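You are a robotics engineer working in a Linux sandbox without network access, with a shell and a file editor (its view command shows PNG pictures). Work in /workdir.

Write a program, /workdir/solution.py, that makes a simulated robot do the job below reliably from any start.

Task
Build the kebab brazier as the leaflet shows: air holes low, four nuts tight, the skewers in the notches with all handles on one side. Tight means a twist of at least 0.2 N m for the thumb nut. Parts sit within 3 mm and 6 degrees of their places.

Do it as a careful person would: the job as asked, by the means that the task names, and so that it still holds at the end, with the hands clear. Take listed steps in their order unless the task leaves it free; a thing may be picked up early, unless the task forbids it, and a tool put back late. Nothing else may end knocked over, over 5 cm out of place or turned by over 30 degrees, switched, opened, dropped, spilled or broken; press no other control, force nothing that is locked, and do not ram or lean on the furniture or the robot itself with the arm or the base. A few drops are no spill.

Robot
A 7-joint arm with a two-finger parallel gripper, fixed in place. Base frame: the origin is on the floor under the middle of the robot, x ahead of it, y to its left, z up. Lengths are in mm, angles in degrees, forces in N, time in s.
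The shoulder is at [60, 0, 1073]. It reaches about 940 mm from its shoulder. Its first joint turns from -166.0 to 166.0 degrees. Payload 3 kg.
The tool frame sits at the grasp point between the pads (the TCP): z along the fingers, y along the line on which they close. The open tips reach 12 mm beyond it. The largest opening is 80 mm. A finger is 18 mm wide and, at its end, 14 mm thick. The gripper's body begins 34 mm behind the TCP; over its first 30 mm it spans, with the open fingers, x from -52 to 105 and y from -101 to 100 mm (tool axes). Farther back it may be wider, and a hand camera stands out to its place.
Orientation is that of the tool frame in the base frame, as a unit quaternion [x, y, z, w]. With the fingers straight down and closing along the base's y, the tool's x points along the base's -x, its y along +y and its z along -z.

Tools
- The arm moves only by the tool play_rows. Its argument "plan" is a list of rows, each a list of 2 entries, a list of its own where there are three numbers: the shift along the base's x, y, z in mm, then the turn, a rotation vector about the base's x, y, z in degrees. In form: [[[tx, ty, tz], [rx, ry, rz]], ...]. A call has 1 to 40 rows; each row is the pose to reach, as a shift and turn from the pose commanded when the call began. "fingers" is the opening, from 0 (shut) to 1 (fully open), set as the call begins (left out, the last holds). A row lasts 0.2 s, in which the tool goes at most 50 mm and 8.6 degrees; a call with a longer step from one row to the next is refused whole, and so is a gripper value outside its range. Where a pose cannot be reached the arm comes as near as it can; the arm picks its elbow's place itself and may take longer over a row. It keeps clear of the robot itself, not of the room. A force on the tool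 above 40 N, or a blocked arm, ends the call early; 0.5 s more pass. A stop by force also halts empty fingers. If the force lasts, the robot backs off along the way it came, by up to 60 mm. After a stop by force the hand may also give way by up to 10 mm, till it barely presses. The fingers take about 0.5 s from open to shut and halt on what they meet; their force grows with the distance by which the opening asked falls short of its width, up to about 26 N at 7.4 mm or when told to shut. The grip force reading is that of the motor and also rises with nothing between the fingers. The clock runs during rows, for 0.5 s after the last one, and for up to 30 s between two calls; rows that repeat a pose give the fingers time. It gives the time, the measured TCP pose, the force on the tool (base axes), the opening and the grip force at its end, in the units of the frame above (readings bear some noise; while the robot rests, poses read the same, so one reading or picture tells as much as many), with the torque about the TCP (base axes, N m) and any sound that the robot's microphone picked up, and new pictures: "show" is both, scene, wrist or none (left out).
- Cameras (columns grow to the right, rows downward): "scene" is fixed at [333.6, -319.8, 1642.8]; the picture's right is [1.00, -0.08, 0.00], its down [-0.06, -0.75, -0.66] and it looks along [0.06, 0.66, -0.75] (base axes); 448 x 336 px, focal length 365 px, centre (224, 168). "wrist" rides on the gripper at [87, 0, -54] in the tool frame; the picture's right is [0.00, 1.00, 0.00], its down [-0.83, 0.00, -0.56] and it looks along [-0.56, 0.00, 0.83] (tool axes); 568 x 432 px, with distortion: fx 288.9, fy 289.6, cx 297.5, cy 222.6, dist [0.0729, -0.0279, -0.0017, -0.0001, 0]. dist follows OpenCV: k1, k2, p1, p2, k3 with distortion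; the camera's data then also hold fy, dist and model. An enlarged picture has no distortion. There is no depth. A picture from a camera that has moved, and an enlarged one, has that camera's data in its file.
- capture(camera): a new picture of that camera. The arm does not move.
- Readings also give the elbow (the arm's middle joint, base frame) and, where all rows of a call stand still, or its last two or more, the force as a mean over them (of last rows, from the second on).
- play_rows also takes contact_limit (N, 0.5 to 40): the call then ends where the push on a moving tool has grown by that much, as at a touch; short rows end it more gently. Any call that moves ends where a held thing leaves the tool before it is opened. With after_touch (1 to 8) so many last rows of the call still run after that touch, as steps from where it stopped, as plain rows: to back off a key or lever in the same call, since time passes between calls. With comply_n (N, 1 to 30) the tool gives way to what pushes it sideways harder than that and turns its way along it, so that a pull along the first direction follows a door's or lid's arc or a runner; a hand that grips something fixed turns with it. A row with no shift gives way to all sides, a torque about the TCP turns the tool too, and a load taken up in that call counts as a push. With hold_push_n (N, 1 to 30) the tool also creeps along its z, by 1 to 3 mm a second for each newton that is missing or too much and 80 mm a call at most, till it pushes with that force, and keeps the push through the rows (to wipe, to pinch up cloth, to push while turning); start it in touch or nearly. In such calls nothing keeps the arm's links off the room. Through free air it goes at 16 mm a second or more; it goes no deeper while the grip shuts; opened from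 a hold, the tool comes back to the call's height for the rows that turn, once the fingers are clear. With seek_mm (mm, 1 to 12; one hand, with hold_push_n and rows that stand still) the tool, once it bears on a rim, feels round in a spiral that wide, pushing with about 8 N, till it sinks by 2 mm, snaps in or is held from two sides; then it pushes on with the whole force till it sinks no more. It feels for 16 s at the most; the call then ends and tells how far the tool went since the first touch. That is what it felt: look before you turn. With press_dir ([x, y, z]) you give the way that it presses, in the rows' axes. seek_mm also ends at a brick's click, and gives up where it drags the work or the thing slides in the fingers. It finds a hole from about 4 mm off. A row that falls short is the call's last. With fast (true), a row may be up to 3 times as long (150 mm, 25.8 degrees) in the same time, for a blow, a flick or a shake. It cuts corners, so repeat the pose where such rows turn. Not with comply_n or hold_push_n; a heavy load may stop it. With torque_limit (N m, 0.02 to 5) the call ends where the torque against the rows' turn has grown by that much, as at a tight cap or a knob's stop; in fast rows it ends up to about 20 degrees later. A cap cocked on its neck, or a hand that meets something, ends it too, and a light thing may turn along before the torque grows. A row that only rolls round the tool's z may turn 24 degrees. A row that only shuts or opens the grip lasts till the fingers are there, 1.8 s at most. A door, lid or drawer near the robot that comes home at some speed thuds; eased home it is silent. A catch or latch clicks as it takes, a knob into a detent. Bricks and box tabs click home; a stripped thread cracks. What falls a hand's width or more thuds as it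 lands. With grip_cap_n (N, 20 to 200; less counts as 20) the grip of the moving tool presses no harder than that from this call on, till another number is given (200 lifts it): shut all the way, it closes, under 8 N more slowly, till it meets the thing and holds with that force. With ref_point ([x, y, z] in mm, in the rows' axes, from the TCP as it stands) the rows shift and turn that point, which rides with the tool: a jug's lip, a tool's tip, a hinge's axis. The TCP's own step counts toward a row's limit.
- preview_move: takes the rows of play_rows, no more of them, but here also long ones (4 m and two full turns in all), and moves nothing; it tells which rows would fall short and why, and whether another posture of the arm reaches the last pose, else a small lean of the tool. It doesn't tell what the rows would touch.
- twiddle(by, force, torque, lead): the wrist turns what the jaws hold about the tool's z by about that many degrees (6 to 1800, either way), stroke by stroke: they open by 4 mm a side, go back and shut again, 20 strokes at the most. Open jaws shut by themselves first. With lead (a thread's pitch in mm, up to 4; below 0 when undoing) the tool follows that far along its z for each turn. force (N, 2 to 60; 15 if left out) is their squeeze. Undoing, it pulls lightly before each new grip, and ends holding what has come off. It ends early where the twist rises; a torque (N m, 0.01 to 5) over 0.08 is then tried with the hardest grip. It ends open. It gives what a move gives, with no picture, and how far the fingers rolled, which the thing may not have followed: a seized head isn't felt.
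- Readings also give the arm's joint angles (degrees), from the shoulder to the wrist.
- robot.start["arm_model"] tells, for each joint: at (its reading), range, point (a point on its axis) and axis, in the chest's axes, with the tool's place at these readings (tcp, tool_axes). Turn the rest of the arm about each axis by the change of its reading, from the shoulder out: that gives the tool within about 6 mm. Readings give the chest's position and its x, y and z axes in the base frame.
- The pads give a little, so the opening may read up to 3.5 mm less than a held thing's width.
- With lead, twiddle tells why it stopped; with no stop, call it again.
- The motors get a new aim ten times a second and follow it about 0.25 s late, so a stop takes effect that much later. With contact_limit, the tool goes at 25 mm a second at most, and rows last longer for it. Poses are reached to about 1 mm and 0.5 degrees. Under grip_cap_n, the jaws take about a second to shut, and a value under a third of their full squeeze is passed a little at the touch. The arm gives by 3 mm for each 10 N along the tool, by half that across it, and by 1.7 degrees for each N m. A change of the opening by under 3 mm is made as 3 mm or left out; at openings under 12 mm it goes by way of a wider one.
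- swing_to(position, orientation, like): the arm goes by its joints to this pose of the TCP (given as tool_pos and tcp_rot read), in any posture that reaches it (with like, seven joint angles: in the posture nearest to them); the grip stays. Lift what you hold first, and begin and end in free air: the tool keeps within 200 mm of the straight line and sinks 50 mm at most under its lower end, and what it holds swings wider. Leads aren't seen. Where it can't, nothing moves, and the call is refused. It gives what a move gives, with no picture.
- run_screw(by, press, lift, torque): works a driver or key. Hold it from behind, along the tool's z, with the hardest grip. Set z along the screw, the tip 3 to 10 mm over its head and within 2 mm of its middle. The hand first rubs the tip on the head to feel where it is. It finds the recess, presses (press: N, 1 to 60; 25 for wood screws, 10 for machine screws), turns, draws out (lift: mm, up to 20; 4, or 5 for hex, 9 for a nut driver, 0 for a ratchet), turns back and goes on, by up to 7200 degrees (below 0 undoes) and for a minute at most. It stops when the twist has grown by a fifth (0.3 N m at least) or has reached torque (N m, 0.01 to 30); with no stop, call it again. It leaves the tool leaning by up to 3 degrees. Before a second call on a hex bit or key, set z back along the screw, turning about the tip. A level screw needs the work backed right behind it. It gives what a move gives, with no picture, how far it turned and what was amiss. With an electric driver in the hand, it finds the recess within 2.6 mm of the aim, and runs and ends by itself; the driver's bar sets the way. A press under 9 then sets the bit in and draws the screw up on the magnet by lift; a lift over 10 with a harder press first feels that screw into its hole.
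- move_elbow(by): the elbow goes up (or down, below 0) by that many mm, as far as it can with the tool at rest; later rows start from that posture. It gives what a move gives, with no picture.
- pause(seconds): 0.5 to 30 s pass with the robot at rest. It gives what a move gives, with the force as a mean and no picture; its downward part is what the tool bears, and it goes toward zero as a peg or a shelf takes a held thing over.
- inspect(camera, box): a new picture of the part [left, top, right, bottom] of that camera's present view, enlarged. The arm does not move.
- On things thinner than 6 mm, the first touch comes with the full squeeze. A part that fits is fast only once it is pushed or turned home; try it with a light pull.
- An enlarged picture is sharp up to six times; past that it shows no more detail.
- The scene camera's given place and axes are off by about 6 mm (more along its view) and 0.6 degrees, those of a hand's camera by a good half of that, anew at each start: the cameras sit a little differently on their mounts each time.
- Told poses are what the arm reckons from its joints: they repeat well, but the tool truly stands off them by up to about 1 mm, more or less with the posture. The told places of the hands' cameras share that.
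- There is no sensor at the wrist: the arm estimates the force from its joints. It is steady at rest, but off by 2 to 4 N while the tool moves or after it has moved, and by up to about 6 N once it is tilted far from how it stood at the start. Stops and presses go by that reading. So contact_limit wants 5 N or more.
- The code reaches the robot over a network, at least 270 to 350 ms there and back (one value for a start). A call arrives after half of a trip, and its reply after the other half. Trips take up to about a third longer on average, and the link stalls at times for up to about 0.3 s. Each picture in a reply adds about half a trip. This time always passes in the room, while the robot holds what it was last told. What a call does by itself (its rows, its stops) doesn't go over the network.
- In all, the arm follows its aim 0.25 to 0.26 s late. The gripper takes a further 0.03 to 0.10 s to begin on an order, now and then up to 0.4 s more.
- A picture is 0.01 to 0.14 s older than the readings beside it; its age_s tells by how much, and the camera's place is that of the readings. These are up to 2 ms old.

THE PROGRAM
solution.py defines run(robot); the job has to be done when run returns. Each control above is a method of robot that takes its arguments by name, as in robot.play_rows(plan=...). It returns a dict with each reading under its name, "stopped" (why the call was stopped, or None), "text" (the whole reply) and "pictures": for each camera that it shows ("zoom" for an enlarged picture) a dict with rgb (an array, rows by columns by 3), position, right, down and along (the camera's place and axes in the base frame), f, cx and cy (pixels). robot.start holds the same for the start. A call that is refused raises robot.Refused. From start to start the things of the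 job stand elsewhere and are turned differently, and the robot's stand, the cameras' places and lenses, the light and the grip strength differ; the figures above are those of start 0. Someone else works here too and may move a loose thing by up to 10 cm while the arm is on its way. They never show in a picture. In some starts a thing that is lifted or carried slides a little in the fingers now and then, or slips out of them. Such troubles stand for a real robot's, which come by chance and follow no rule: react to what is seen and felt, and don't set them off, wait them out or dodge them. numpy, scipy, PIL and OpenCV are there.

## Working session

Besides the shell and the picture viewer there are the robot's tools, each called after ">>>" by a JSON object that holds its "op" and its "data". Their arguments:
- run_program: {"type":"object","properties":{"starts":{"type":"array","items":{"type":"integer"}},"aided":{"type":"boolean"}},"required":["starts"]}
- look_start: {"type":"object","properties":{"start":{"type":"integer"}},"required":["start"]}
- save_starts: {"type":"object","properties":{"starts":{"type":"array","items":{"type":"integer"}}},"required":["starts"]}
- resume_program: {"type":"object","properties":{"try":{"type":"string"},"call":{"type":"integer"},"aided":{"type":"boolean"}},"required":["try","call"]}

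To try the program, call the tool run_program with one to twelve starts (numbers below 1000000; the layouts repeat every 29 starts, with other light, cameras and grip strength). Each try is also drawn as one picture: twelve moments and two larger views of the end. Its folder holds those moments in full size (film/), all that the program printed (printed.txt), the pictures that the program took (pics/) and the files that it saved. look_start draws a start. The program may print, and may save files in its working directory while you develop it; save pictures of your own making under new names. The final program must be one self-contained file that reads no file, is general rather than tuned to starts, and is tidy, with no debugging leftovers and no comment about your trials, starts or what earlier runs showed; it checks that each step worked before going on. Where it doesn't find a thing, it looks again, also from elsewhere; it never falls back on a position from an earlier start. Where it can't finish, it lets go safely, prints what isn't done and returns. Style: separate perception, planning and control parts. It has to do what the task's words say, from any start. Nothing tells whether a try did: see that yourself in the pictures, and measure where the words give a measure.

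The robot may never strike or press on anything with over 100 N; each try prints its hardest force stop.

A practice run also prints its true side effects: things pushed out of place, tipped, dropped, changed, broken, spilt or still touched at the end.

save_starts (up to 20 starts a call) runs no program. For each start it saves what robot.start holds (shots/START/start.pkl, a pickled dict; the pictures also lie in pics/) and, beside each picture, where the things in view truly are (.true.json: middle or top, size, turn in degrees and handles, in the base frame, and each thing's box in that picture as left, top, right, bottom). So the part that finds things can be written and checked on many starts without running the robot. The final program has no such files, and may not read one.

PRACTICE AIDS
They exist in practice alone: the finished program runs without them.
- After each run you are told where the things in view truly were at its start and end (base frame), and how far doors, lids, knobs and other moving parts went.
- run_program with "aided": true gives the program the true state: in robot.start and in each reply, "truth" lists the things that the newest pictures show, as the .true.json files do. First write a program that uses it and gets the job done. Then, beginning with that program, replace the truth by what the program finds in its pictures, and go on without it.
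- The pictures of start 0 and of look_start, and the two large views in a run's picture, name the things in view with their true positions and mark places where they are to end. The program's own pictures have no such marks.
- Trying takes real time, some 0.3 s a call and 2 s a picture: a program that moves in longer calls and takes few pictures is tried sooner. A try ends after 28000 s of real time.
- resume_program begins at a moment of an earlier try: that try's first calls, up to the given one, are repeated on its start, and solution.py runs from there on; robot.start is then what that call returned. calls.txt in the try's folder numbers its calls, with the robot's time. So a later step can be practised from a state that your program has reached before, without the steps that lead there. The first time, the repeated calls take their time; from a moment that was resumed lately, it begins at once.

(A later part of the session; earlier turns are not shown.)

```bash
cd /workdir; cat src/30_camera.py src/35_search.py src/40_calibration.py
```

```text
# ----------------------------------------------------------------------------
# Perception: pictures, and the fit of a known shape to its outline in them
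# ----------------------------------------------------------------------------

class View:
    """A straightened, balanced picture with its camera's pose and what of the hand is in the way."""

    def __init__(self, picture, correction=np.eye(4), balance=np.ones(3), hand=NOTHING):
        self.focal = np.array([picture["f"], picture.get("fy", picture["f"])], float)
        self.centre = np.array([picture["cx"], picture["cy"]], float) - 0.5
        self.size = np.array(picture["rgb"].shape[1::-1])
        self.matrix = np.r_[np.c_[np.diag(self.focal), self.centre], [UP]]
        columns, rows = cv2.initUndistortRectifyMap(self.matrix, np.array(picture.get("dist", np.zeros(5)), float),
                                                    None, self.matrix, tuple(self.size), cv2.CV_32FC1)
        straight = cv2.remap(picture["rgb"], columns, rows, cv2.INTER_CUBIC, borderMode=cv2.BORDER_REPLICATE)
        self.rgb = straight.astype(np.float32) * np.float32(balance)
        self.valid = (columns > 1) & (columns < self.size[0] - 2) & (rows > 1) & (rows < self.size[1] - 2)
        left, _, right = np.linalg.svd(np.array([picture["right"], picture["down"], picture["along"]], float).T)
        self.told = pose(picture["position"], left @ right)
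        self.pose = self.told @ correction
        self.hand = hand
        self.cues = {}

    @property
    def position(self):
        return self.pose[:3, 3]

    def cue(self, measure):
        if measure not in self.cues:
            self.cues[measure] = measure(cv2.GaussianBlur(self.rgb, (0, 0), 0.7)).astype(np.float32)
        return self.cues[measure]

    def pixels(self, local):
        return local[..., :2] / np.maximum(local[..., 2:], 1e-3) * self.focal + self.centre

    def project(self, points):
        return self.pixels(transform(inverse(self.pose), points))

    def rays(self, pixels):
        """Directions in the camera's frame, 1 deep."""
        return np.c_[(np.reshape(pixels, (-1, 2)) - self.centre) / self.focal, np.ones(np.size(pixels) // 2)]

    def at_height(self, pixels, height):
        rays = self.rays(pixels) @ self.pose[:3, :3].T
        return self.position + rays * ((height - self.position[2]) / np.minimum(rays[:, 2], -1e-3))[:, None]

    def pixel_size(self, point):
        return float(np.linalg.norm(point - self.position) / self.focal[0])

    def mask(self, solid):
        """The pixels that a solid covers."""
        image = np.zeros(self.rgb.shape[:2], np.uint8)
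        for corners in map(rim, solid.at(inverse(self.pose)).corners()):
            if corners is not None:
                cv2.fillConvexPoly(image, np.round(np.clip(self.pixels(corners), -3e4, 3e4)).astype(np.int32), 1)
        return image

    def clear(self):
        """1 where the picture shows the room, 0 where it shows the hand or nothing."""
        if "clear" not in self.cues:
            blocked = cv2.dilate(self.mask(self.hand), np.ones((5, 5), np.uint8)) > 0
            self.cues["clear"] = (self.valid & ~blocked).astype(np.float32)
        return self.cues["clear"]


def sample(image, pixels):
    """Interpolated values at pixels; 0 outside of the picture."""
    pixels = np.atleast_2d(np.float32(np.clip(pixels, -100, 1e4)))
    if not pixels.size:
        return np.zeros(pixels.shape[:-1] + image.shape[2:])
    values = cv2.remap(image, pixels.reshape(len(pixels), -1, 2), None, cv2.INTER_LINEAR)
    return values.reshape(pixels.shape[:-1] + image.shape[2:])


def rim(piece, near=8.0):
    """The corners, in order, of the outline of a convex piece that is given in a camera's frame."""
    ahead, behind = piece[piece[:, 2] >= near], piece[piece[:, 2] < near]
    if len(ahead) and len(behind):
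        share = (ahead[:, None, 2:] - near) / (ahead[:, None, 2:] - behind[None, :, 2:])
        ahead = np.vstack([ahead, (ahead[:, None] * (1 - share) + behind[None] * share).reshape(-1, 3)])
    if len(ahead) < 3:
        return None
    order = cv2.convexHull((1000 * ahead[:, :2] / ahead[:, 2:]).astype(np.float32), returnPoints=False)[:, 0]
    return ahead[order] if len(order) > 2 else None


def outline(view, shape, frame, others=NOTHING, spacing=4.0):
    """Points of a shape's visible outline (in its own frame), their pixels and outward normals."""
    to_camera = inverse(view.pose) @ frame
    rims = [corners for corners in map(rim, placed(to_camera, shape)) if corners is not None]
    flats = [view.pixels(corners) for corners in rims]
    sides = [np.roll(flat, -1, 0) - flat for flat in flats]
    outwards = [unit(np.c_[side[:, 1], -side[:, 0]]) for side in sides]
    points, normals, owners = [np.zeros((0, 3))], [np.zeros((0, 2))], [np.zeros(0)]
    for index, (corners, side) in enumerate(zip(rims, sides)):
        run = np.r_[0, np.cumsum(np.linalg.norm(side, axis=1))]
        marks = np.arange(min(spacing, run[-1]) / 2, run[-1], spacing)
        first = np.clip(np.searchsorted(run, marks) - 1, 0, None)
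        start, end = corners[first], np.roll(corners, -1, 0)[first]
        share = ((marks - run[first]) / np.diff(run)[first])[:, None]
        share = share / end[:, 2:] / (share / end[:, 2:] + (1 - share) / start[:, 2:])
        points.append(start + (end - start) * share)
        normals.append(outwards[index][first])
        owners.append(np.full(len(marks), index))
    points, normals, owners = map(np.concatenate, (points, normals, owners))
    pixels = view.pixels(points)
    keep = sample(view.clear(), pixels[:, None] + normals[:, None] * [[-3], [3]]).min(1, initial=1) > 0.99
    for index, (flat, outward) in enumerate(zip(flats, outwards)):
        keep &= (owners == index) | np.any((pixels + 2.5 * normals) @ outward.T > np.sum(flat * outward, 1), axis=1)
    keep[keep] = ~others.hides(view.position, transform(view.pose, points[keep]), 1.0)
    return transform(inverse(to_camera), points[keep]), pixels[keep], normals[keep]


def find_edges(view, colour, pixels, normals, reach):
    """How far along each normal the colour ends, in pixels; NaN where no edge shows."""
    if not len(pixels):
        return np.zeros(0)
    steps = np.arange(-np.ceil(reach) - 4, np.ceil(reach) + 4.1, 0.5)
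    lines = pixels[:, None] + normals[:, None] * steps[None, :, None]
    if colour is MIRROR:
        slopes = gaussian_filter1d(sample(view.cue(logarithm), lines), 2.0, axis=1, order=1)
        drop = 7.0 * np.linalg.norm(slopes + 1.5 * (slopes - slopes.mean(2, keepdims=True)), axis=2)
    else:
        drop = -6.5 * gaussian_filter1d(sample(view.cue(colour.contrast), lines), 2.0, axis=1, order=1)
    usable = minimum_filter1d(sample(view.clear(), lines), 9, axis=1) > 0.99
    peaks = usable & (np.abs(steps) <= reach) & (drop >= np.roll(drop, 1, 1)) & (drop >= np.roll(drop, -1, 1))
    merit = np.where(peaks, drop, 0) * (1 - 0.4 * np.abs(steps) / reach)
    best = np.clip(merit.argmax(1), 8, len(steps) - 9)
    rows = np.arange(len(best))[:, None]
    found = merit.max(1) > 0.12

    # Colour ratios are not linear in the blur, so the edge itself is placed by plain intensity.
    window = sample(view.rgb, lines)[rows, best[:, None] + np.arange(-8, 9)]
    contrast = unit(window[:, 2:5].mean(1) - window[:, 12:15].mean(1))
    slope = -gaussian_filter1d(np.einsum("nsc,nc->ns", window, contrast), 1.4, axis=1, order=1)
    peak = slope[:, 5:12].argmax(1) + 5
    before, at, after = slope[rows, peak[:, None] + np.arange(-1, 2)].T
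    fraction = np.clip(0.5 * (before - after) / np.minimum(before - 2 * at + after, -1e-6), -1, 1)
    return np.where(found, steps[best] + 0.5 * (peak - 8 + fraction), np.nan)


Edges = namedtuple("Edges", "points pixels normals")


class Fit(namedtuple("Fit", "pose count tried")):
    """A pose, with the number of outline points that agree with it and of those that should show."""

    @property
    def support(self):
        return self.count / max(self.tried, 1)


def match_outline(view, features, frame, reach, others=NOTHING):
    """The edges near the expected outlines, and the number of outline points that were tried."""
    matches, tried = [], 0
    for feature in features:
        points, pixels, normals = outline(view, feature.shape, frame, others)
        offsets = find_edges(view, feature.colour, pixels, normals, reach)
        good = np.isfinite(offsets)
        matches.append((points[good], (pixels + normals * offsets[:, None])[good], normals[good]))
        tried += len(points)
    return Edges(*map(np.vstack, zip(*matches))), tried


def edge_errors(view, to_camera, edges):
    return np.sum((view.pixels(transform(to_camera, edges.points)) - edges.pixels) * edges.normals, axis=1)


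def robust_solve(errors, start, spread, scale, rounds=4):
    """Gauss-Newton with outliers weighted down and a prior of that spread about zero."""
    values = np.array(start, float)
    prior = 1.0 / np.asarray(spread, float) ** 2
    error = errors(values)
    jacobian = np.stack([(errors(values + 0.01 * axis) - error) / 0.01 for axis in np.eye(len(values))], 1)
    for _ in range(rounds):
        weighted = jacobian.T / (1 + (error / scale) ** 2) ** 2 / max(scale, 1.0) ** 2
        values -= np.linalg.solve(weighted @ jacobian + np.diag(prior), weighted @ error + prior * values)
        error = errors(values)
    return values


def fit_pose(views, features, guess, spread, search, pivot=np.eye(4), others=NOTHING):
    """Refine a thing's pose from its outlines.

    spread is the expected error of the guess along and about the axes of pivot (a frame on the
    thing), 0 where it is exact. search is how far off, in mm, the outline may lie at first.
    """
    spread = np.asarray(spread, float)
    free = spread > 0

    def moved(values):
        step = np.zeros(6)
        step[free] = values
        return guess @ pivot @ nudge(step) @ inverse(pivot)

    def errors(values):
        frame = moved(values)
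        return np.concatenate([edge_errors(view, camera @ frame, edges)
                               for view, camera, (edges, _) in zip(views, cameras, matches)])

    cameras = [inverse(view.pose) for view in views]
    grains = [view.pixel_size(transform(guess, pivot[:3, 3])) for view in views]
    finest = min(grains, default=1.0)
    values = np.zeros(free.sum())
    for reach in np.geomspace(max(search / finest, 3.0), 2.5, 2 + int(np.log2(1 + search / finest))):
        matches = [match_outline(view, features, moved(values), max(reach * finest / grain, 2.5), others)
                   for view, grain in zip(views, grains)]
        tried = sum(count for _, count in matches)
        if sum(len(edges.points) for edges, _ in matches) < 6:
            return Fit(guess, 0, tried)
        values = robust_solve(errors, values, spread[free], max(0.55 * reach, 0.8))
    return Fit(moved(values), int(np.sum(np.abs(errors(values)) < max(1.2, 0.25 / finest))), tried)
# ----------------------------------------------------------------------------
# Perception: finding things by the colours that several pictures agree on
# ----------------------------------------------------------------------------

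def spread_out(points, count):
    """Some of the points, as far from each other as may be."""
    chosen = [int(np.linalg.norm(points - points.mean(0), axis=1).argmin())]
    gaps = np.full(len(points), np.inf)
    while len(chosen) < min(count, len(points)):
        gaps = np.minimum(gaps, np.linalg.norm(points - points[chosen[-1]], axis=1))
        chosen.append(int(gaps.argmax()))
    return points[chosen]


def probe_points(patch, margin=7.0, count=30):
    """Points within a coloured solid and points just beside it, as seen from above."""
    within = patch.grown(-3).skin(4.0)
    skin = patch.skin(3.0)
    around = (skin[:, None] + margin * np.array([heading(way) for way in range(0, 360, 45)])).reshape(-1, 3)
    beside = around[cKDTree(skin[:, :2]).query(around[:, :2])[0] > margin - 1]
    return spread_out(within, count), spread_out(beside, count)


class ColourSpace:
    """How much each point over the table looks like a colour, as a mean over the pictures that show it."""

    STOREY = 4.0

    def __init__(self, views, centre, reach, height=104.0, cell=2.5):
        self.views = views
        self.origin = np.array(centre, float) - (reach, reach, 0)
        self.step = np.array([cell, cell, self.STOREY])
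        self.shape = np.array([2 * reach / cell + 1, 2 * reach / cell + 1, height / self.STOREY + 1]).astype(int)
        self.volumes = {}
        self.coverage = self.gather([view.clear() for view in views], 20.0)

    def gather(self, images, gain, divisor=None):
        volume = np.zeros(self.shape[::-1], np.uint8)
        for storey in range(self.shape[2]):
            plane = np.c_[np.diag(self.step)[:, :2], self.origin + UP * storey * self.STOREY]
            total = np.zeros(self.shape[1::-1], np.float32)
            for view, image in zip(self.views, images):
                mapping = view.matrix @ inverse(view.pose)[:3] @ np.vstack([plane, UP])
                total += cv2.warpPerspective(image, mapping, tuple(self.shape[:2]),
                                             flags=cv2.INTER_LINEAR | cv2.WARP_INVERSE_MAP)
            volume[storey] = np.clip(total * gain / (1 if divisor is None else np.maximum(divisor[storey], 10)), 0, 255)
        return volume

    def volume(self, colour):
        if colour not in self.volumes:
            images = [view.cue(colour.likeness) * view.clear() for view in self.views]
            self.volumes[colour] = self.gather(images, 255 * 20.0, self.coverage)
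        return self.volumes[colour]

    def cells(self, points):
        cells = np.clip(np.rint((points - self.origin) / self.step).astype(int), 0, self.shape - 1)
        return (cells[..., 2] * self.shape[1] + cells[..., 1]) * self.shape[0] + cells[..., 0]

    def search(self, patches, stance, folds, least=0.25):
        """Poses of a stance that put the patches on their colours, with their scores, the best first."""
        solids = [patch.solid.at(stance) for patch in patches]
        probes = [probe_points(solid, 3 * self.step[0]) for solid in solids]
        anchor = probes[0][0][0]
        storey = int(np.clip(round(anchor[2] / self.STOREY), 0, self.shape[2] - 1))
        rows, columns = np.nonzero(self.volume(patches[0].colour)[storey] > 100)
        chosen = (rows + columns) % 2 == 0 if len(rows) > 3000 else slice(None)
        seeds = np.c_[columns, rows, 0 * rows][chosen] * self.step + self.origin
        to_anchor = shift(-anchor[0], -anchor[1])
        radius = np.linalg.norm((probes[0][1] - anchor)[:, :2], axis=1).max()
        yaws = np.arange(0, 360 / folds, np.degrees(1.6 * self.step[0] / radius))
        middle = self.origin + self.step * (self.shape // 2) * (1, 1, 0)
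        starts = self.cells(seeds)[:, None] - self.cells(middle)
        scores = np.zeros((len(yaws), len(seeds)))
        for (index, yaw), (patch, sides) in product(enumerate(yaws), zip(patches, probes)):
            for sign, points in zip((1, -1), sides):
                cells = starts + self.cells(transform(level_pose(*middle, yaw) @ to_anchor, points))
                scores[index] += sign * self.volume(patch.colour).take(cells, mode="clip").mean(1)
        best, turns, found = scores.max(0) / 255 / len(patches), yaws[scores.argmax(0)], []
        while len(best) and best.max() > least and len(found) < 25:
            index = best.argmax()
            frame = level_pose(*seeds[index], turns[index]) @ to_anchor
            found.append((float(best[index]), frame @ stance))
            best[solids[0].at(frame).grown(6).contains(seeds + UP * anchor[2])] = 0
            best[index] = 0
        return found
# ----------------------------------------------------------------------------
# Perception: where the hand's camera truly sits
# ----------------------------------------------------------------------------

Shot = namedtuple("Shot", "picture tool opening")


def table_balance(pictures, centre):
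    """Gains that make the table round a point neutral and about 1 bright."""
    around = box(spaced(-250, 250, 8), spaced(-200, 200, 8), [0]) @ turn(z=bearing(centre) + 90)[:3, :3].T + centre
    colours = np.vstack([sample(view.rgb, view.project(around)) for view in map(View, pictures)])
    colours = colours[colours.min(1) > 0]
    brightness = colours.mean(1)
    return 1.1 / np.median(colours[brightness >= np.median(brightness)], axis=0)


def pad_view(shots, balance):
    """The pads on a light ground, merged from many pictures, with the camera shifted so that they fit."""
    picture, tool, opening = shots[0]
    merged = np.percentile([shot.picture["rgb"] for shot in shots], 85, axis=0).astype(np.float32)
    view = View(dict(picture, rgb=merged), balance=balance)
    brightness = view.rgb.mean(2)
    expected = [view.mask(Solid(frame, half).at(tool))
                for frame, half in zip(pad_solid(opening).frames, pad_solid(opening).halves)]
    seen = []
    for mask in expected:
        window = cv2.dilate(mask, np.ones((91, 91), np.uint8)) > 0
        dark = window & (brightness < np.percentile(brightness[window], (8, 40)).mean())
        _, labels, sizes, _ = cv2.connectedComponentsWithStats(dark.astype(np.uint8))
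        if len(sizes) < 2:
            raise Setback("the pads do not show")
        seen.append(labels == 1 + sizes[1:, cv2.CC_STAT_AREA].argmax())

    def midpoint(masks):
        rays = view.rays([np.argwhere(mask).mean(0)[::-1] for mask in masks])
        return rays.mean(0) * (opening + 9) / abs(rays[1, 0] - rays[0, 0])

    view.pose = view.told @ pose(midpoint(expected) - midpoint(seen))
    view.hand = Solid.of((both(10), both(opening / 2 + 2), (-5, 13))).at(tool)
    return view


def calibrate(views, pads, shot, base):
    """The correction of the camera's told pose and the base's pose, from the outlines of base and pads."""
    first = inverse(pads.told) @ pads.pose
    half = shot.opening / 2
    outer = [np.vstack([box([9], (half, half + 9.09), (-4.68, 10.04)), box([-9], (half, half + 8.1), [-4.68])])]
    pad_features = [Feature([piece * (1, side, 1) for piece in outer for side in (-1, 1)], BLACK)]
    spread = np.r_[[3, 3, 3, 0.5, 0.5, 0.5], [10, 10, 10, 5], [0.5, 0.5, 0.5, 0.06, 0.06, 0.06] * len(views)]

    def unpack(values):
        correction = first @ nudge(values[:6])
        cameras = [view.told @ nudge(own) @ correction for view, own in zip(views, values[10:].reshape(-1, 6))]
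        frame = base @ level_pose(*values[6:10])
        return correction, cameras + [pads.told @ correction], [frame] * len(views) + [shot.tool]

    def errors(values):
        return np.concatenate([edge_errors(view, inverse(camera) @ frame, edges)
                               for view, edges, camera, frame in zip(everything, matches, *unpack(values)[1:])])

    everything = views + [pads]
    values = np.zeros(len(spread))
    for reach in (10, 6, 3, 2.5):
        matches = []
        for view, camera, frame in zip(everything, *unpack(values)[1:]):
            view.pose = camera
            matches.append(match_outline(view, pad_features if view is pads else BASE.features, frame, reach)[0])
        values = robust_solve(errors, values, spread, max(0.55 * reach, 0.8))
    correction, cameras, frames = unpack(values)
    for view, camera in zip(everything, cameras):
        view.pose = camera
    if np.median(np.abs(errors(values))) > 0.6:
        raise Setback("the pictures of the base do not agree")
    return correction, frames[0]
```

```bash
cd /workdir; cat src/45_scene.py src/47_tracking.py
```

```text
# ----------------------------------------------------------------------------
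# Perception: what stands where on the table
# ----------------------------------------------------------------------------

STOCK = {BASE: 1, GRATE: 1, RAIL: 2, RACK: 1, REST: 1, POST: 4, NUT: 4, LEAFLET: 1, SKEWER: 5}
TABLE_HEIGHTS = (640.0, 860.0)


def nearest_views(views, point, count=5):
    showing = [view for view in views if sample(view.clear(), view.project(point)).item() > 0.5]
    return sorted(showing, key=lambda view: np.linalg.norm(view.position - point))[:count]


def likeness(views, colour, points):
    """How much some points look like a colour, as a mean over the pictures that show them."""
    shown, alike = np.sum([(sample(view.clear(), view.project(points)).sum(),
                            sample(view.cue(colour.likeness) * view.clear(), view.project(points)).sum())
                           for view in views], axis=0)
    return alike / max(shown, 1e-6)


def break_in_edge(views, frame):
    """How much the gleaming edge along a frame's x fades at the origin, as between two plates."""
    gap, flanks = (transform(frame, box(xs, (-1, 0, 1), [0])) for xs in (spaced(-8, 8, 4), (-40, -32, -24, 24, 32, 40)))
    return likeness(views, GLEAM, flanks) - likeness(views, GLEAM, gap)


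def work_centre(picture):
    """Roughly where the job lies, from the red and brass things in the scene camera's picture."""
    rgb = picture["rgb"].reshape(-1, 3).astype(float)
    view = View(picture, balance=1 / np.median(rgb, axis=0))
    pixels = np.argwhere((view.cue(RED.likeness) > 0.5) | (view.cue(BRASS.likeness) > 0.5))[:, ::-1]
    points = view.at_height(pixels, np.mean(TABLE_HEIGHTS) + 20)
    points = points[np.abs(np.linalg.norm(points[:, :2], axis=1) - 650) < 350]
    if len(points) < 10:
        return None
    crowd = cKDTree(points).query_ball_point(points, 300)
    return np.median(points[max(crowd, key=len)], axis=0)


def find_base(views, centre):
    """The base's pose, which also tells the table's height."""
    found = []
    for height in spaced(*TABLE_HEIGHTS, 20):
        space = ColourSpace(views, (*centre[:2], height), 550, 24, cell=5.0)
        found += space.search(BASE.patches, np.eye(4), BASE.folds, least=0.5)[:1]
    for _, guess in sorted(found, key=lambda entry: -entry[0])[:3]:
        fit = fit_pose(nearest_views(views, guess[:3, 3]), BASE.features, guess, (15, 15, 20, 0, 0, 5), 20)
        if fit.support > 0.3:
            return fit.pose
    return None


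class Scene:
    """The things that have been found, and the ground: the part of the table that they span."""

    def __init__(self, base):
        self.table = base[2, 3]
        self.base = Thing(BASE, base)
        self.things = [self.base]
        self.ground = np.zeros((0, 2), np.float32)

    def supposing(self, gone=(), added=()):
        """The scene as it would be after a change."""
        scene = copy(self)
        scene.things = [thing for thing in self.things if thing not in gone] + list(added)
        return scene

    def of_kind(self, *kinds):
        return [thing for thing in self.things if thing.kind in kinds]

    def solid(self, *without):
        return Solid.union([thing.solid for thing in self.things if thing not in without])

    def loose(self, *kinds):
        return [thing for thing in self.of_kind(*kinds) if thing.carrier is not self.base]

    def is_over_base(self, thing):
        return bool(np.all(np.abs(transform(inverse(self.base.pose), thing.centre)[:2]) < BASE.size[:2] / 2))

    def riders(self, carrier):
        return [thing for thing in self.things if thing.carrier is carrier]

    def move(self, thing, frame):
        for rider in self.riders(thing):
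            rider.pose = frame @ inverse(thing.pose) @ rider.pose
        thing.pose = frame

    def missing(self):
        return [kind for kind, count in STOCK.items() if len(self.of_kind(kind)) < count]

    def review(self, views, place):
        """Check the loose things round a place, and seek those that are gone."""
        for thing in self.loose(POST, GRATE, RAIL, NUT, SKEWER):
            if np.linalg.norm((thing.centre - place)[:2]) < 130:
                self.things.remove(thing)
        self.take_stock(views)

    def take_stock(self, views):
        """Find the things that are still missing."""
        space = ColourSpace(views, self.base.pose[:3, 3], 750)
        for kind in self.missing():
            for thing in self.discover(kind, space, STOCK[kind] - len(self.of_kind(kind))):
                if kind is RACK:
                    self.things += [Thing(plate, thing.pose @ place, thing) for plate, place in RACK_LOAD]
        feet = np.vstack([thing.skin for thing in self.things])
        self.ground = cv2.convexHull(np.float32(np.vstack([self.ground, feet[feet[:, 2] < self.table + 12, :2]])))[:, 0]

    def discover(self, kind, space, count):
        guesses = [guess for stance in kind.stances for guess in space.search(kind.patches, stance, kind.folds)]
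        found = []
        for _, guess in sorted(guesses, key=lambda entry: -entry[0]):
            if len(found) < count and not self.is_taken(kind, guess):
                fit = self.examine(kind, guess, space.views)
                if fit.support > 0.4 and not self.is_taken(kind, fit.pose):
                    found.append(Thing(kind, fit.pose))
                    self.things.append(found[-1])
        return found

    def is_taken(self, kind, frame):
        """Whether a known thing stands where this one is thought to show its colour."""
        patch = kind.patches[0]
        points = transform(frame, patch.solid.skin(10.0))
        alike = [thing for thing in self.things if thing.kind.patches[0].colour is patch.colour]
        taken = self.solid().grown(1) + Solid.union(thing.solid.grown((2, 2, 30)) for thing in alike)
        return taken.contains(points).mean() > 0.3

    def laid(self, frame, stance):
        """A stance on the table, at a pose's place and heading."""
        return level_pose(*frame[:2, 3], self.table, yaw_of(frame)) @ shift(*-stance[:2, 3]) @ stance

    def examine(self, kind, guess, views):
        """The best fit of a thing near a rough guess."""
        middle = pose(kind.patches[0].solid.frames[:, :3, 3].mean(0))
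        views = nearest_views(views, transform(guess, middle[:3, 3]))
        others = self.solid()

        def fit(features, start, spread, search):
            return fit_pose(views, features, start, spread, search, middle, others)

        if kind is SKEWER:
            guess = fit(kind.features[:1], guess, (8, 5, 8, 0, 8, 8), 7).pose
            ways = [guess @ middle @ turn(z=way) @ inverse(middle) for way in (0, 180)]
            resting = [fit(kind.features, self.laid(way @ middle, stance @ middle) @ inverse(middle), (4, 3, 0, 0, 0, 3), 6)
                       for way in ways for stance in kind.stances[:2]]
            free = [fit(kind.features, way @ middle @ turn(y=dip) @ inverse(middle), (3, 2, 3, 0, 6, 3), 6)
                    for way in ways for dip in (-5, 0, 5)]
            fits = resting + [each._replace(count=0.9 * each.count) for each in free
                              if lowest(kind.solid.at(each.pose)) > self.table - 5
                              and all(distance(each.pose, other.pose) > 7 or angle(each.pose, other.pose) > 3.5
                                      for other in resting)]
        elif kind is RACK:
            edges, faces = ([piece for plate, place in RACK_LOAD for piece in placed(place, plate.features[index].shape)]
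                            for index in (0, 1))
            features = [Feature(edges, STEEL), Feature(faces + kind.features[0].shape, WOOD)]
            rough = max((fit(features, guess @ shift(along), (10, 3, 0, 0, 0, 2), 6) for along in (-16, -8, 0, 8, 16)),
                        key=lambda each: each.count).pose
            guess = max(kind.twins(rough), key=lambda twin: break_in_edge(views, twin @ shift(0, -SLOT_PITCH, 65)))
            fits = [fit(features, guess, (3, 3, 0, 0, 0, 1), 3)]
        elif kind is NUT:
            fits = [fit(kind.features, guess @ shift(3 * x, 3 * y), (5, 5, 0, 0, 0, 0), 4) for x, y in CORNERS]
        elif kind is POST:
            fits = [fit(kind.features, guess @ turn(z=yaw), (5, 5, 0, 0, 0, 20), 5) for yaw in (0, 30, 60)]
        elif kind is LEAFLET:
            fits = [fit(kind.features, guess, (15, 15, 0, 0, 0, 4), 15)]
        else:
            fits = [fit(kind.features, guess @ shift(along), (7, 7, 0, 0, 0, 4), 7) for along in (0, -10, 10, -20, 20)]
        return max(fits, key=lambda each: each.count)
# ----------------------------------------------------------------------------
# Perception: following a known thing from close by
# ----------------------------------------------------------------------------

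def track_standing(scene, thing, views, search, held=NOTHING):
    """The fit of a thing that should still be about where it was."""
    kind = thing.kind
    features = kind.features[:1] if kind in PLATES else kind.details if scene.is_over_base(thing) else kind.features
    turning = {POST: 8.0, NUT: 0.0}.get(kind, 1.5)
    return fit_pose(views, features, thing.pose, (search, search, 0, 0, 0, turning), search,
                    inverse(thing.pose) @ pose(thing.centre), (scene.solid(thing) + held).grown(-0.5))


def track_base(scene, view, held):
    """The base as it shows from the arm's present posture."""
    return fit_pose([view], BASE.features, scene.base.pose, (1, 1, 0, 0, 0, 0.3), 3,
                    others=scene.solid(scene.base) + held)


def track_held(scene, thing, view, tool):
    """The fit of a thing between the pads, where it may have slid and swung."""
    pivot = inverse(thing.pose) @ tool
    starts = [tool @ shift(z=slip) @ turn(y=swing) @ inverse(pivot) for swing, slip in ((0, 0), (-4, 2), (4, 2))]
    fits = [fit_pose([view], thing.kind.details, start, (1.5, 0.5, 2, 0.5, 3, 0.5), 3, pivot, scene.solid())
            for start in starts]
    return max(fits, key=lambda fit: fit.count * (1.05 if fit is fits[0] else 1))
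```

```bash
cd /workdir; cat src/50_kinematics.py src/55_grips.py src/60_planner.py
```

```text
# ----------------------------------------------------------------------------
# Planning: the arm's kinematics
# ----------------------------------------------------------------------------

class Kinematics:
    """Forward and inverse kinematics, with the elbow kept up unless the wrist needs it aside."""

    STRETCH_MARGIN = 4.0
    JOINT_MARGIN = np.array([10.0, 8.0, 10.0, 6.0, 10.0, 8.0, 8.0])
    SWIVELS = (0, 30, -30, 60, -60)

    def __init__(self, start):
        model = start["arm_model"]
        chest = pose(start["chest position"], np.array(start["chest axes"], float).T)
        self.rest = np.array(model["at"], float)
        self.limits = np.array(model["range"], float)
        self.points = transform(chest, model["point"])
        self.axes = unit(np.array(model["axis"], float) @ chest[:3, :3].T)
        self.tool = chest @ pose(model["tcp"], Rotation.from_matrix(np.array(model["tool_axes"]).T).as_matrix())
        self.shoulder = self.points[1]
        self.span = np.linalg.norm(self.points[3] - self.points[1]) + np.linalg.norm(self.points[5] - self.points[3])
        wrist = transform(inverse(self.tool), self.points[5])
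        self.wrist_back, self.wrist_aside = -wrist[2], np.hypot(wrist[0], wrist[1])

    def chain(self, joints):
        """The tool's pose and each joint's point and axis."""
        frame, points, axes = np.eye(4), [], []
        for point, axis, change in zip(self.points, self.axes, joints - self.rest):
            points.append(frame[:3, :3] @ point + frame[:3, 3])
            axes.append(frame[:3, :3] @ axis)
            link = turn(*(axis * change))
            link[:3, 3] = point - link[:3, :3] @ point
            frame = frame @ link
        return frame @ self.tool, np.array(points), np.array(axes)

    def forward(self, joints):
        return self.chain(joints)[0]

    def way(self, start, end, step):
        """The tool's poses as the joints go evenly from one posture to another, by at most step degrees."""
        return [self.forward(start + share * (end - start))
                for share in spaced(0, 1, step / max(np.abs(end - start).max(), step))]

    def slack(self, tool):
        """How many mm of the arm's length are to spare at a pose."""
        shoulder = transform(inverse(tool), self.shoulder)
        aside = np.hypot(shoulder[0], shoulder[1]) - self.wrist_aside
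        return self.span - self.STRETCH_MARGIN - np.hypot(aside, shoulder[2] + self.wrist_back)

    def azimuth(self, point):
        return bearing(point - self.shoulder)

    def radius(self, point):
        return float(np.linalg.norm((point - self.shoulder)[:2]))

    def leeway(self, joints):
        """How many degrees each joint may still turn."""
        return np.minimum(joints - self.limits[:, 0], self.limits[:, 1] - joints)

    def solve(self, tool):
        """Joint angles for a pose, or None if it is out of reach or too near a joint's end."""
        if self.slack(tool) < 0:
            return None
        azimuth = self.azimuth(transform(tool, (0, 0, -self.wrist_back)))
        plain = np.array([azimuth, 25.0, 0.0, 105.0, 0.0, 55.0, azimuth - bearing(np.cross(UP, tool[:3, 1])) + 180])
        for swivel in self.SWIVELS:
            joints = self.converge(tool, plain, swivel)
            if joints is None or np.all(self.leeway(joints) > self.JOINT_MARGIN):
                return joints
            plain = plain if swivel else joints
        return None

    def converge(self, tool, joints, swivel):
        for _ in range(40):
            frame, points, axes = self.chain(joints)
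            error = np.r_[tool[:3, 3] - frame[:3, 3], 5 * rotation_between(frame, tool), swivel - joints[2]]
            if np.linalg.norm(error) < 0.3:
                middle = self.limits[6].mean()
                return np.r_[joints[:6], middle + wrap(joints[6] - middle)]
            jacobian = np.vstack([np.radians(np.cross(axes, frame[:3, 3] - points)).T, 5 * axes.T, np.eye(7)[2]])
            step = np.linalg.solve(jacobian.T @ jacobian + 0.002 * np.eye(7), jacobian.T @ error)
            joints = joints + step * min(1.0, 25 / np.abs(step).max())
        return None
# ----------------------------------------------------------------------------
# Planning: the leaflet's steps, and the ways to take each thing
# ----------------------------------------------------------------------------

POST_TOP = FLOOR + WALL
SKEWER_OFFSET = 23.5
SEATS = {POST: [shift(ROD_X * x, ROD_Y * y, FLOOR) for x, y in CORNERS],
         LONG_PLATE: [shift(0, y, FLOOR) for y in both(ROD_Y)],
         SHORT_PLATE: [level_pose(x, 0, FLOOR, 90) for x in both(ROD_X)],
         GRATE: [shift(0, 0, FLOOR)],
         RAIL: [shift(0, y, POST_TOP) for y in both(ROD_Y)],
         NUT: [shift(ROD_X * x, ROD_Y * y, POST_TOP + 6) for x, y in CORNERS],
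         SKEWER: [level_pose(NOTCH_PITCH * notch, -SKEWER_OFFSET, POST_TOP + 9, 90) for notch in range(-2, 3)]}
STEPS = list(SEATS)

Grip = namedtuple("Grip", "tool width cost exact")
PITCHES = (0, 6, -6, 13, -13, 21, -21, 32, 45)
FINE_PITCHES = (*PITCHES, 17, -17, 26, -26, 38)


def grips(width, spots, pitches=PITCHES, rolls=(0,), yaws=(0,), exact=True):
    """Grips in a thing's own frame: at each spot (x, height of the fingertips, cost) with each lean of the tool.

    Only an exact grip serves to put the thing in its seat; the others serve to set it aside.
    """
    found = []
    for (x, tips, cost), pitch, roll, yaw in product(spots, pitches, rolls, yaws):
        tool = downward((x, 0, 0), yaw, pitch, roll)
        rise = tips - transform(tool, box(both(9), [0], [12]))[:, 2].min()
        found.append(Grip(shift(z=rise) @ tool, width, cost + abs(pitch) / 5 + abs(roll) / 2, exact))
    return found


GRIPS = {POST: grips(22, [(0, 42, 0), (0, 45, 4)], FINE_PITCHES)
         + grips(22, [(0, 48, 12)], FINE_PITCHES, exact=False)
         + grips(31, [(0, 42, 14), (0, 46, 18)], FINE_PITCHES, yaws=(22, -22, 45), exact=False),
         LONG_PLATE: grips(3, [(27, 42, 0), (36, 42, 3)], PITCHES[:7]),
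         SHORT_PLATE: grips(3, [(0, 44, 0)], PITCHES[:7]),
         GRATE: grips(8, [(0, 35, 0)]),
         RAIL: grips(6, [(0, 8, 0)]),
         NUT: grips(26, [(0, 14, 0)], [0]) + grips(26, [(0, 14, 0)], FINE_PITCHES[1:], exact=False),
         SKEWER: grips(16, [(-70, -6, 0), (-90, -6, 5), (-105, -6, 10)], PITCHES, (0, 10, -10, 20, -20), (0, 180))
         + grips(5, [(5, -6, 10), (-35, -5, 13), (45, -6, 13), (5, -4.5, 14), (45, -3.2, 20)], PITCHES, (0,), (0, 180))}
TOW_GRIPS = grips(3, [(0, 26, 0)], [0]) + grips(3, [(0, 38, 2), (30, 38, 8)], PITCHES[:5])
# ----------------------------------------------------------------------------
# Planning: which thing to take, how, and by what way
# ----------------------------------------------------------------------------

Hold = namedtuple("Hold", "frame tool opening cost")
Plan = namedtuple("Plan", "thing grip pick place carrier cost")


class Obstacles:
    """The table and the things on it."""

    HORIZON = 15.0

    def __init__(self, scene, *without):
        self.clouds = [np.ascontiguousarray(thing.skin.T) for thing in scene.things if thing not in without]
        self.lows = np.array([cloud.min(1) for cloud in self.clouds]) - self.HORIZON
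        self.highs = np.array([cloud.max(1) for cloud in self.clouds]) + self.HORIZON
        self.table = scene.table

    def gap(self, solid, with_table=True):
        corners = np.vstack(solid.corners())
        low, high = corners.min(0), corners.max(0)
        gaps = [self.HORIZON, low[2] - self.table if with_table else np.inf]
        for index in np.flatnonzero(np.all((self.lows < high) & (self.highs > low), axis=1)):
            cloud = self.clouds[index]
            near = np.all((cloud > low[:, None] - self.HORIZON) & (cloud < high[:, None] + self.HORIZON), axis=0)
            gaps.append(solid.gap(cloud[:, near]))
        return min(gaps)


class Planner:
    CRUISE = 135.0
    HANDLING = 6.0
    AWKWARD = 20.0
    TOW_LIMIT = 40.0
    PICK_SLACKS = (20.0, 15.0, 10.0)
    RELEASE_SLACKS = (13.0, 9.0)

    def __init__(self, kinematics, scene):
        self.kinematics = kinematics
        self.scene = scene

    def aloft(self, tool, load=NOTHING, height=CRUISE):
        """The pose straight over another in which hand and load clear all that stands on the table."""
        solid = (HAND_BODY + finger_solid(40) + load).at(tool)
        return shift(z=self.scene.table + height - lowest(solid)) @ tool

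    def strain(self, tool):
        """How near a pose takes the arm to its limits; None if beyond them."""
        joints = self.kinematics.solve(tool)
        if joints is None:
            return None
        return (3 * ramp(self.kinematics.leeway(joints), 3 * Kinematics.JOINT_MARGIN, 0).sum() + abs(joints[2]) / 15
                + 5 * ramp(self.kinematics.slack(tool), 15, 0))

    def try_hold(self, kind, frame, grip, obstacles, slacks):
        """The hand on a thing that lies at a pose, if it gets there from above."""
        tool = frame @ grip.tool
        above = self.aloft(tool, kind.solid.at(inverse(grip.tool)))
        if min(self.kinematics.slack(tool), self.kinematics.slack(above)) < 0:
            return None
        way = [tool, shift(z=25) @ tool]
        body = min(obstacles.gap(HAND_BODY.at(each)) for each in way + [above])
        if body < 3:
            return None
        gaps = {slack: obstacles.gap(Solid.union(finger_solid(grip.width + slack).at(each) for each in way))
                for slack in slacks}
        slack = max(slacks, key=lambda each: min(gaps[each], each / 2) + each / 100)
        if gaps[slack] < 0.5:
            return None
        strains = [self.strain(tool), self.strain(above)]
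        if None in strains:
            return None
        cost = max(strains) + 12 * ramp(body, 11, 3) ** 2 + 12 * ramp(gaps[slack], 4.5, 0.5) ** 2
        return Hold(frame, tool, grip.width + slack, cost)

    def hold(self, kind, frame, grip, obstacles, slacks, leans=(0,)):
        """The best hold on any of a thing's twins; a plate may lean a little in its slot."""
        best = None
        for lean, twin in product(leans, kind.twins(frame)):
            if best is None or best.cost > max(abs(lean), 0.5):
                hold = self.try_hold(kind, twin @ turn(x=lean), grip, obstacles, slacks)
                if hold is not None and (best is None or hold.cost + abs(lean) < best.cost):
                    best = hold._replace(cost=hold.cost + abs(lean))
        return best

    def pick(self, thing, grip, obstacles):
        leans = (0, 2.5, -2.5, 5, -5) if thing.carrier is not None and thing.carrier.kind is RACK else (0,)
        return self.hold(thing.kind, thing.pose, grip, obstacles, self.PICK_SLACKS, leans)

    def direct(self, thing):
        """The best way to take a thing straight to a free seat, or None."""
        around, rest, best = Obstacles(self.scene), Obstacles(self.scene, thing), None
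        seats = self.free_seats(thing.kind, [other for other in self.scene.loose(thing.kind) if other is not thing])
        for grip in sorted(GRIPS[thing.kind], key=lambda each: each.cost):
            if best is not None and grip.cost + 2 >= best.cost:
                break
            pick = self.pick(thing, grip, around) if grip.exact else None
            for rank, seat in enumerate(seats if pick else ()):
                cost = grip.cost + pick.cost + 5 * rank
                if best is None or cost < best.cost:
                    place = self.hold(thing.kind, seat, grip, rest, self.RELEASE_SLACKS)
                    if place is not None and (best is None or cost + place.cost < best.cost):
                        best = Plan(thing, grip, pick, place, self.scene.base, cost + place.cost)
        return best

    def free_seats(self, kind, waiting=()):
        """The seats that are still empty, those farthest from the waiting things first."""
        seated = [thing.pose for thing in self.scene.of_kind(kind) if thing.carrier is self.scene.base]
        seats = [self.scene.base.pose @ seat for seat in SEATS[kind]]
        return sorted((seat for seat in seats if all(distance(seat, taken) > 15 for taken in seated)),
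                      key=lambda seat: -min((distance(seat, thing.pose) for thing in waiting), default=0))

    def next_plan(self, kind):
        """What to put in next: an easy thing, and one near the base before the work is in its way."""
        plans = [plan for plan in map(self.direct, self.scene.loose(kind)) if plan is not None]
        return min(plans, default=None, key=lambda plan: plan.cost + 50 * self.is_covered(plan.thing)
                   + distance(plan.thing.pose, self.scene.base.pose) / 25)

    def next_move(self, kind):
        """The next thing to do toward a step, or None if the arm can get at none of its things."""
        begun = len(self.free_seats(kind)) < len(SEATS[kind])
        return ((None if begun else self.clearing(kind) or self.towing(kind)) or self.next_plan(kind)
                or next(filter(None, map(self.aside, self.scene.loose(kind))), None) or self.towing(kind))

    def supposing(self, gone=(), added=()):
        return Planner(self.kinematics, self.scene.supposing(gone, added))

    def after(self, plan):
        return self.supposing([plan.thing], [Thing(plan.thing.kind, plan.place.frame, plan.carrier)])

    def at_step(self, kind):
        """A planner for the time when the steps before one are done."""
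        earlier = STEPS[:STEPS.index(kind)]
        return self.supposing(self.scene.loose(*earlier), [Thing(each, seat, self.scene.base) for each in earlier
                                                           for seat in self.free_seats(each)])

    def outlook(self, thing):
        """What it will cost to take a thing straight to its seat, as the last of its step."""
        others = [other for other in self.scene.loose(thing.kind) if other is not thing]
        seated = [Thing(thing.kind, seat, self.scene.base) for seat in self.free_seats(thing.kind, [thing])[:len(others)]]
        plan = self.at_step(thing.kind).supposing(others, seated).direct(thing)
        return np.inf if plan is None else plan.cost

    def prospect(self, thing):
        """The same, with a halt on the way if need be."""
        cost = self.outlook(thing)
        plan = self.aside(thing) if cost == np.inf and thing.carrier is None else None
        return cost if plan is None else plan.cost + self.HANDLING

    def clearing(self, step):
        """A way to set aside a thing that the work of a step would hem in, or None."""
        later = STEPS[STEPS.index(step) + 1:]
        for thing in self.scene.loose(*later):
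            if thing.carrier is None and self.scene.base.solid.gap(thing.skin.T) < 130:
                cost = self.outlook(thing)
                now = self.aside(thing) if cost > self.AWKWARD else None
                if now is not None and now.cost + self.HANDLING < cost:
                    then = self.at_step(later[0]).aside(thing)
                    if then is None or then.cost > now.cost + 4:
                        return now
        return None

    def berths(self, thing, stance, count=14):
        """Some free places on the table, the roomiest first."""
        cell, ground = 4.0, self.scene.ground
        origin = ground.min(0) - 10 * cell
        inside = np.zeros(((ground.max(0) - origin) / cell + 10).astype(int)[::-1], np.uint8)
        cv2.fillConvexPoly(inside, np.int32((ground - origin) / cell), 1)
        free = np.ones_like(inside)
        taken = np.int32((np.hstack(Obstacles(self.scene, thing).clouds)[:2].T - origin) / cell)
        taken = taken[np.all((taken >= 0) & (taken < inside.shape[::-1]), axis=1)]
        free[taken[:, 1], taken[:, 0]] = 0
        room = cv2.distanceTransform(free, cv2.DIST_L2, 3) * cell * inside
        spots = np.argwhere(room[::3, ::3] > 15)[:, ::-1] * 3 * cell + origin
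        spots = np.c_[spots, np.full(len(spots), self.scene.table)]
        away = np.linalg.norm((spots - self.scene.base.centre)[:, :2], axis=1)
        radii = np.linalg.norm((spots - self.kinematics.shoulder)[:, :2], axis=1)
        appeal = 40 * ramp(away, 120, 240) - np.maximum(np.abs(radii - 590) - 110, 0)
        stance = shift(*-transform(stance, thing.kind.middle)[:2]) @ stance
        footprint = spread_out(transform(stance, thing.kind.skin), 30)
        yaws = np.arange(0, 360 / min(thing.kind.folds, 4) if tilt_of(stance) < 1 else 360, 22.5)
        rooms = np.array([sample(room, (spots[:, None] + transform(turn(z=yaw), footprint) - np.r_[origin, 0])[..., :2]
                                 / cell).min(1) for yaw in yaws])
        merit = np.where(rooms > 14, np.minimum(rooms, 60) + appeal, -np.inf)
        for _ in range(count):
            way, spot = np.unravel_index(merit.argmax(), merit.shape)
            if np.isinf(merit[way, spot]):
                return
            yield level_pose(*spots[spot], yaws[way]) @ stance
            merit[np.ix_(np.abs(wrap(yaws - yaws[way])) < 50, np.linalg.norm(spots - spots[spot], axis=1) < 50)] = -np.inf

    def aside(self, thing):
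        """A way to set a thing down where it can be taken from when its step comes, or None."""
        around, rest, best = Obstacles(self.scene), Obstacles(self.scene, thing), None
        picks = [(grip, self.pick(thing, grip, around)) for grip in GRIPS[thing.kind]]
        picks = sorted(((grip, pick) for grip, pick in picks if pick), key=lambda entry: entry[0].cost + entry[1].cost)
        for berth in self.berths(thing, thing.kind.stances[0]) if picks else ():
            for grip, pick in picks[:12]:
                place = self.hold(thing.kind, berth, grip, rest, self.RELEASE_SLACKS)
                if place is not None:
                    parked = Thing(thing.kind, place.frame)
                    cost = grip.cost + pick.cost + place.cost + self.supposing([thing], [parked]).outlook(parked)
                    if cost < (np.inf if best is None else best.cost):
                        best = Plan(thing, grip, pick, place, None, cost)
                    break
            if best is not None and best.cost < picks[0][0].cost + picks[0][1].cost + 6:
                break
        return best

    def towing(self, step):
        """A way to draw the rack nearer by one of its plates, if it stands too far or in the way; or None."""
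        rack = self.scene.of_kind(RACK)[0]
        plates = self.scene.riders(rack)
        wanted = [thing for thing in self.scene.loose(step)
                  if rack.solid.gap(thing.skin.T) < 100 and self.prospect(thing) > (25 if thing in plates else 60)]
        if not wanted:
            return None
        limit = self.TOW_LIMIT - distance(rack.pose, rack.home)
        inward = -rack.pose[:3, 1] * np.sign(rack.pose[:3, 1] @ (rack.centre - self.kinematics.shoulder))
        around, rest = Obstacles(self.scene), Obstacles(self.scene, rack, *plates)
        firm = Obstacles(self.scene, rack, *plates, *self.scene.loose(GRATE, RAIL))
        picks = [(plate, grip, self.pick(plate, grip, around)) for plate, grip in product(plates, TOW_GRIPS)]
        plans = []
        for length in np.arange(10, limit + 1, 5):
            pull = pose(inward * length)
            if firm.gap(rack.solid.at(pull), with_table=False) < 3:
                break
            moved = Thing(RACK, pull @ rack.pose)
            riders = {plate: Thing(plate.kind, pull @ plate.pose, moved) for plate in plates}
            planner = self.supposing([rack, *plates], [moved, *riders.values()])
            onward = max(planner.prospect(riders.get(thing, thing)) for thing in wanted)
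            onward += length / 5 + 8 * (rest.gap(rack.solid.at(pull), with_table=False) < 3)
            for plate, grip, pick in picks if onward < np.inf else ():
                place = pick and self.try_hold(plate.kind, pull @ pick.frame, grip, rest, self.RELEASE_SLACKS)
                if place:
                    lever = abs((plate.centre - rack.centre) @ rack.pose[:3, 0])
                    plans.append(Plan(plate, grip, pick, place, rack, grip.cost + pick.cost + onward + lever / 3))
        return min(plans, default=None, key=lambda plan: plan.cost)

    def is_covered(self, thing):
        """Whether another thing lies over it."""
        over = Solid.union(thing.solid.grown(-2).at(shift(z=height)) for height in (12, 24, 36))
        return any(over.contains(other.skin).any() for other in self.scene.things
                   if other is not thing and other.kind not in (BASE, RACK, REST, LEAFLET)
                   and np.linalg.norm(other.centre - thing.centre) < 250)

    def route(self, joints, goal, load, opening):
        """The stops of a way through free air."""
        hand, obstacles = HAND_BODY + finger_solid(opening) + load, Obstacles(self.scene)
        start = self.kinematics.forward(joints)
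        needed = min(10.0, obstacles.gap(hand.at(start)) - 2, obstacles.gap(hand.at(goal)) - 2)

        def is_free(stops):
            postures = [joints] + [self.kinematics.solve(stop) for stop in stops]
            if any(posture is None for posture in postures):
                return False
            return all(obstacles.gap(hand.at(tool)) >= needed for first, second in zip(postures, postures[1:])
                       for tool in self.kinematics.way(first, second, 5))

        def drawn_in(tool, rise):
            inward = max(self.kinematics.radius(tool[:3, 3]) - 580, 0) * heading(self.kinematics.azimuth(tool[:3, 3]))
            return pose(rise * UP - inward) @ tool

        for stops in ([goal], [drawn_in(goal, 40), goal], [drawn_in(start, 40), goal],
                      *[[drawn_in(start, rise), drawn_in(goal, rise), goal] for rise in (40, 110, 190)]):
            if is_free(stops):
                return stops
        raise Setback("there is no free way for the arm")
```

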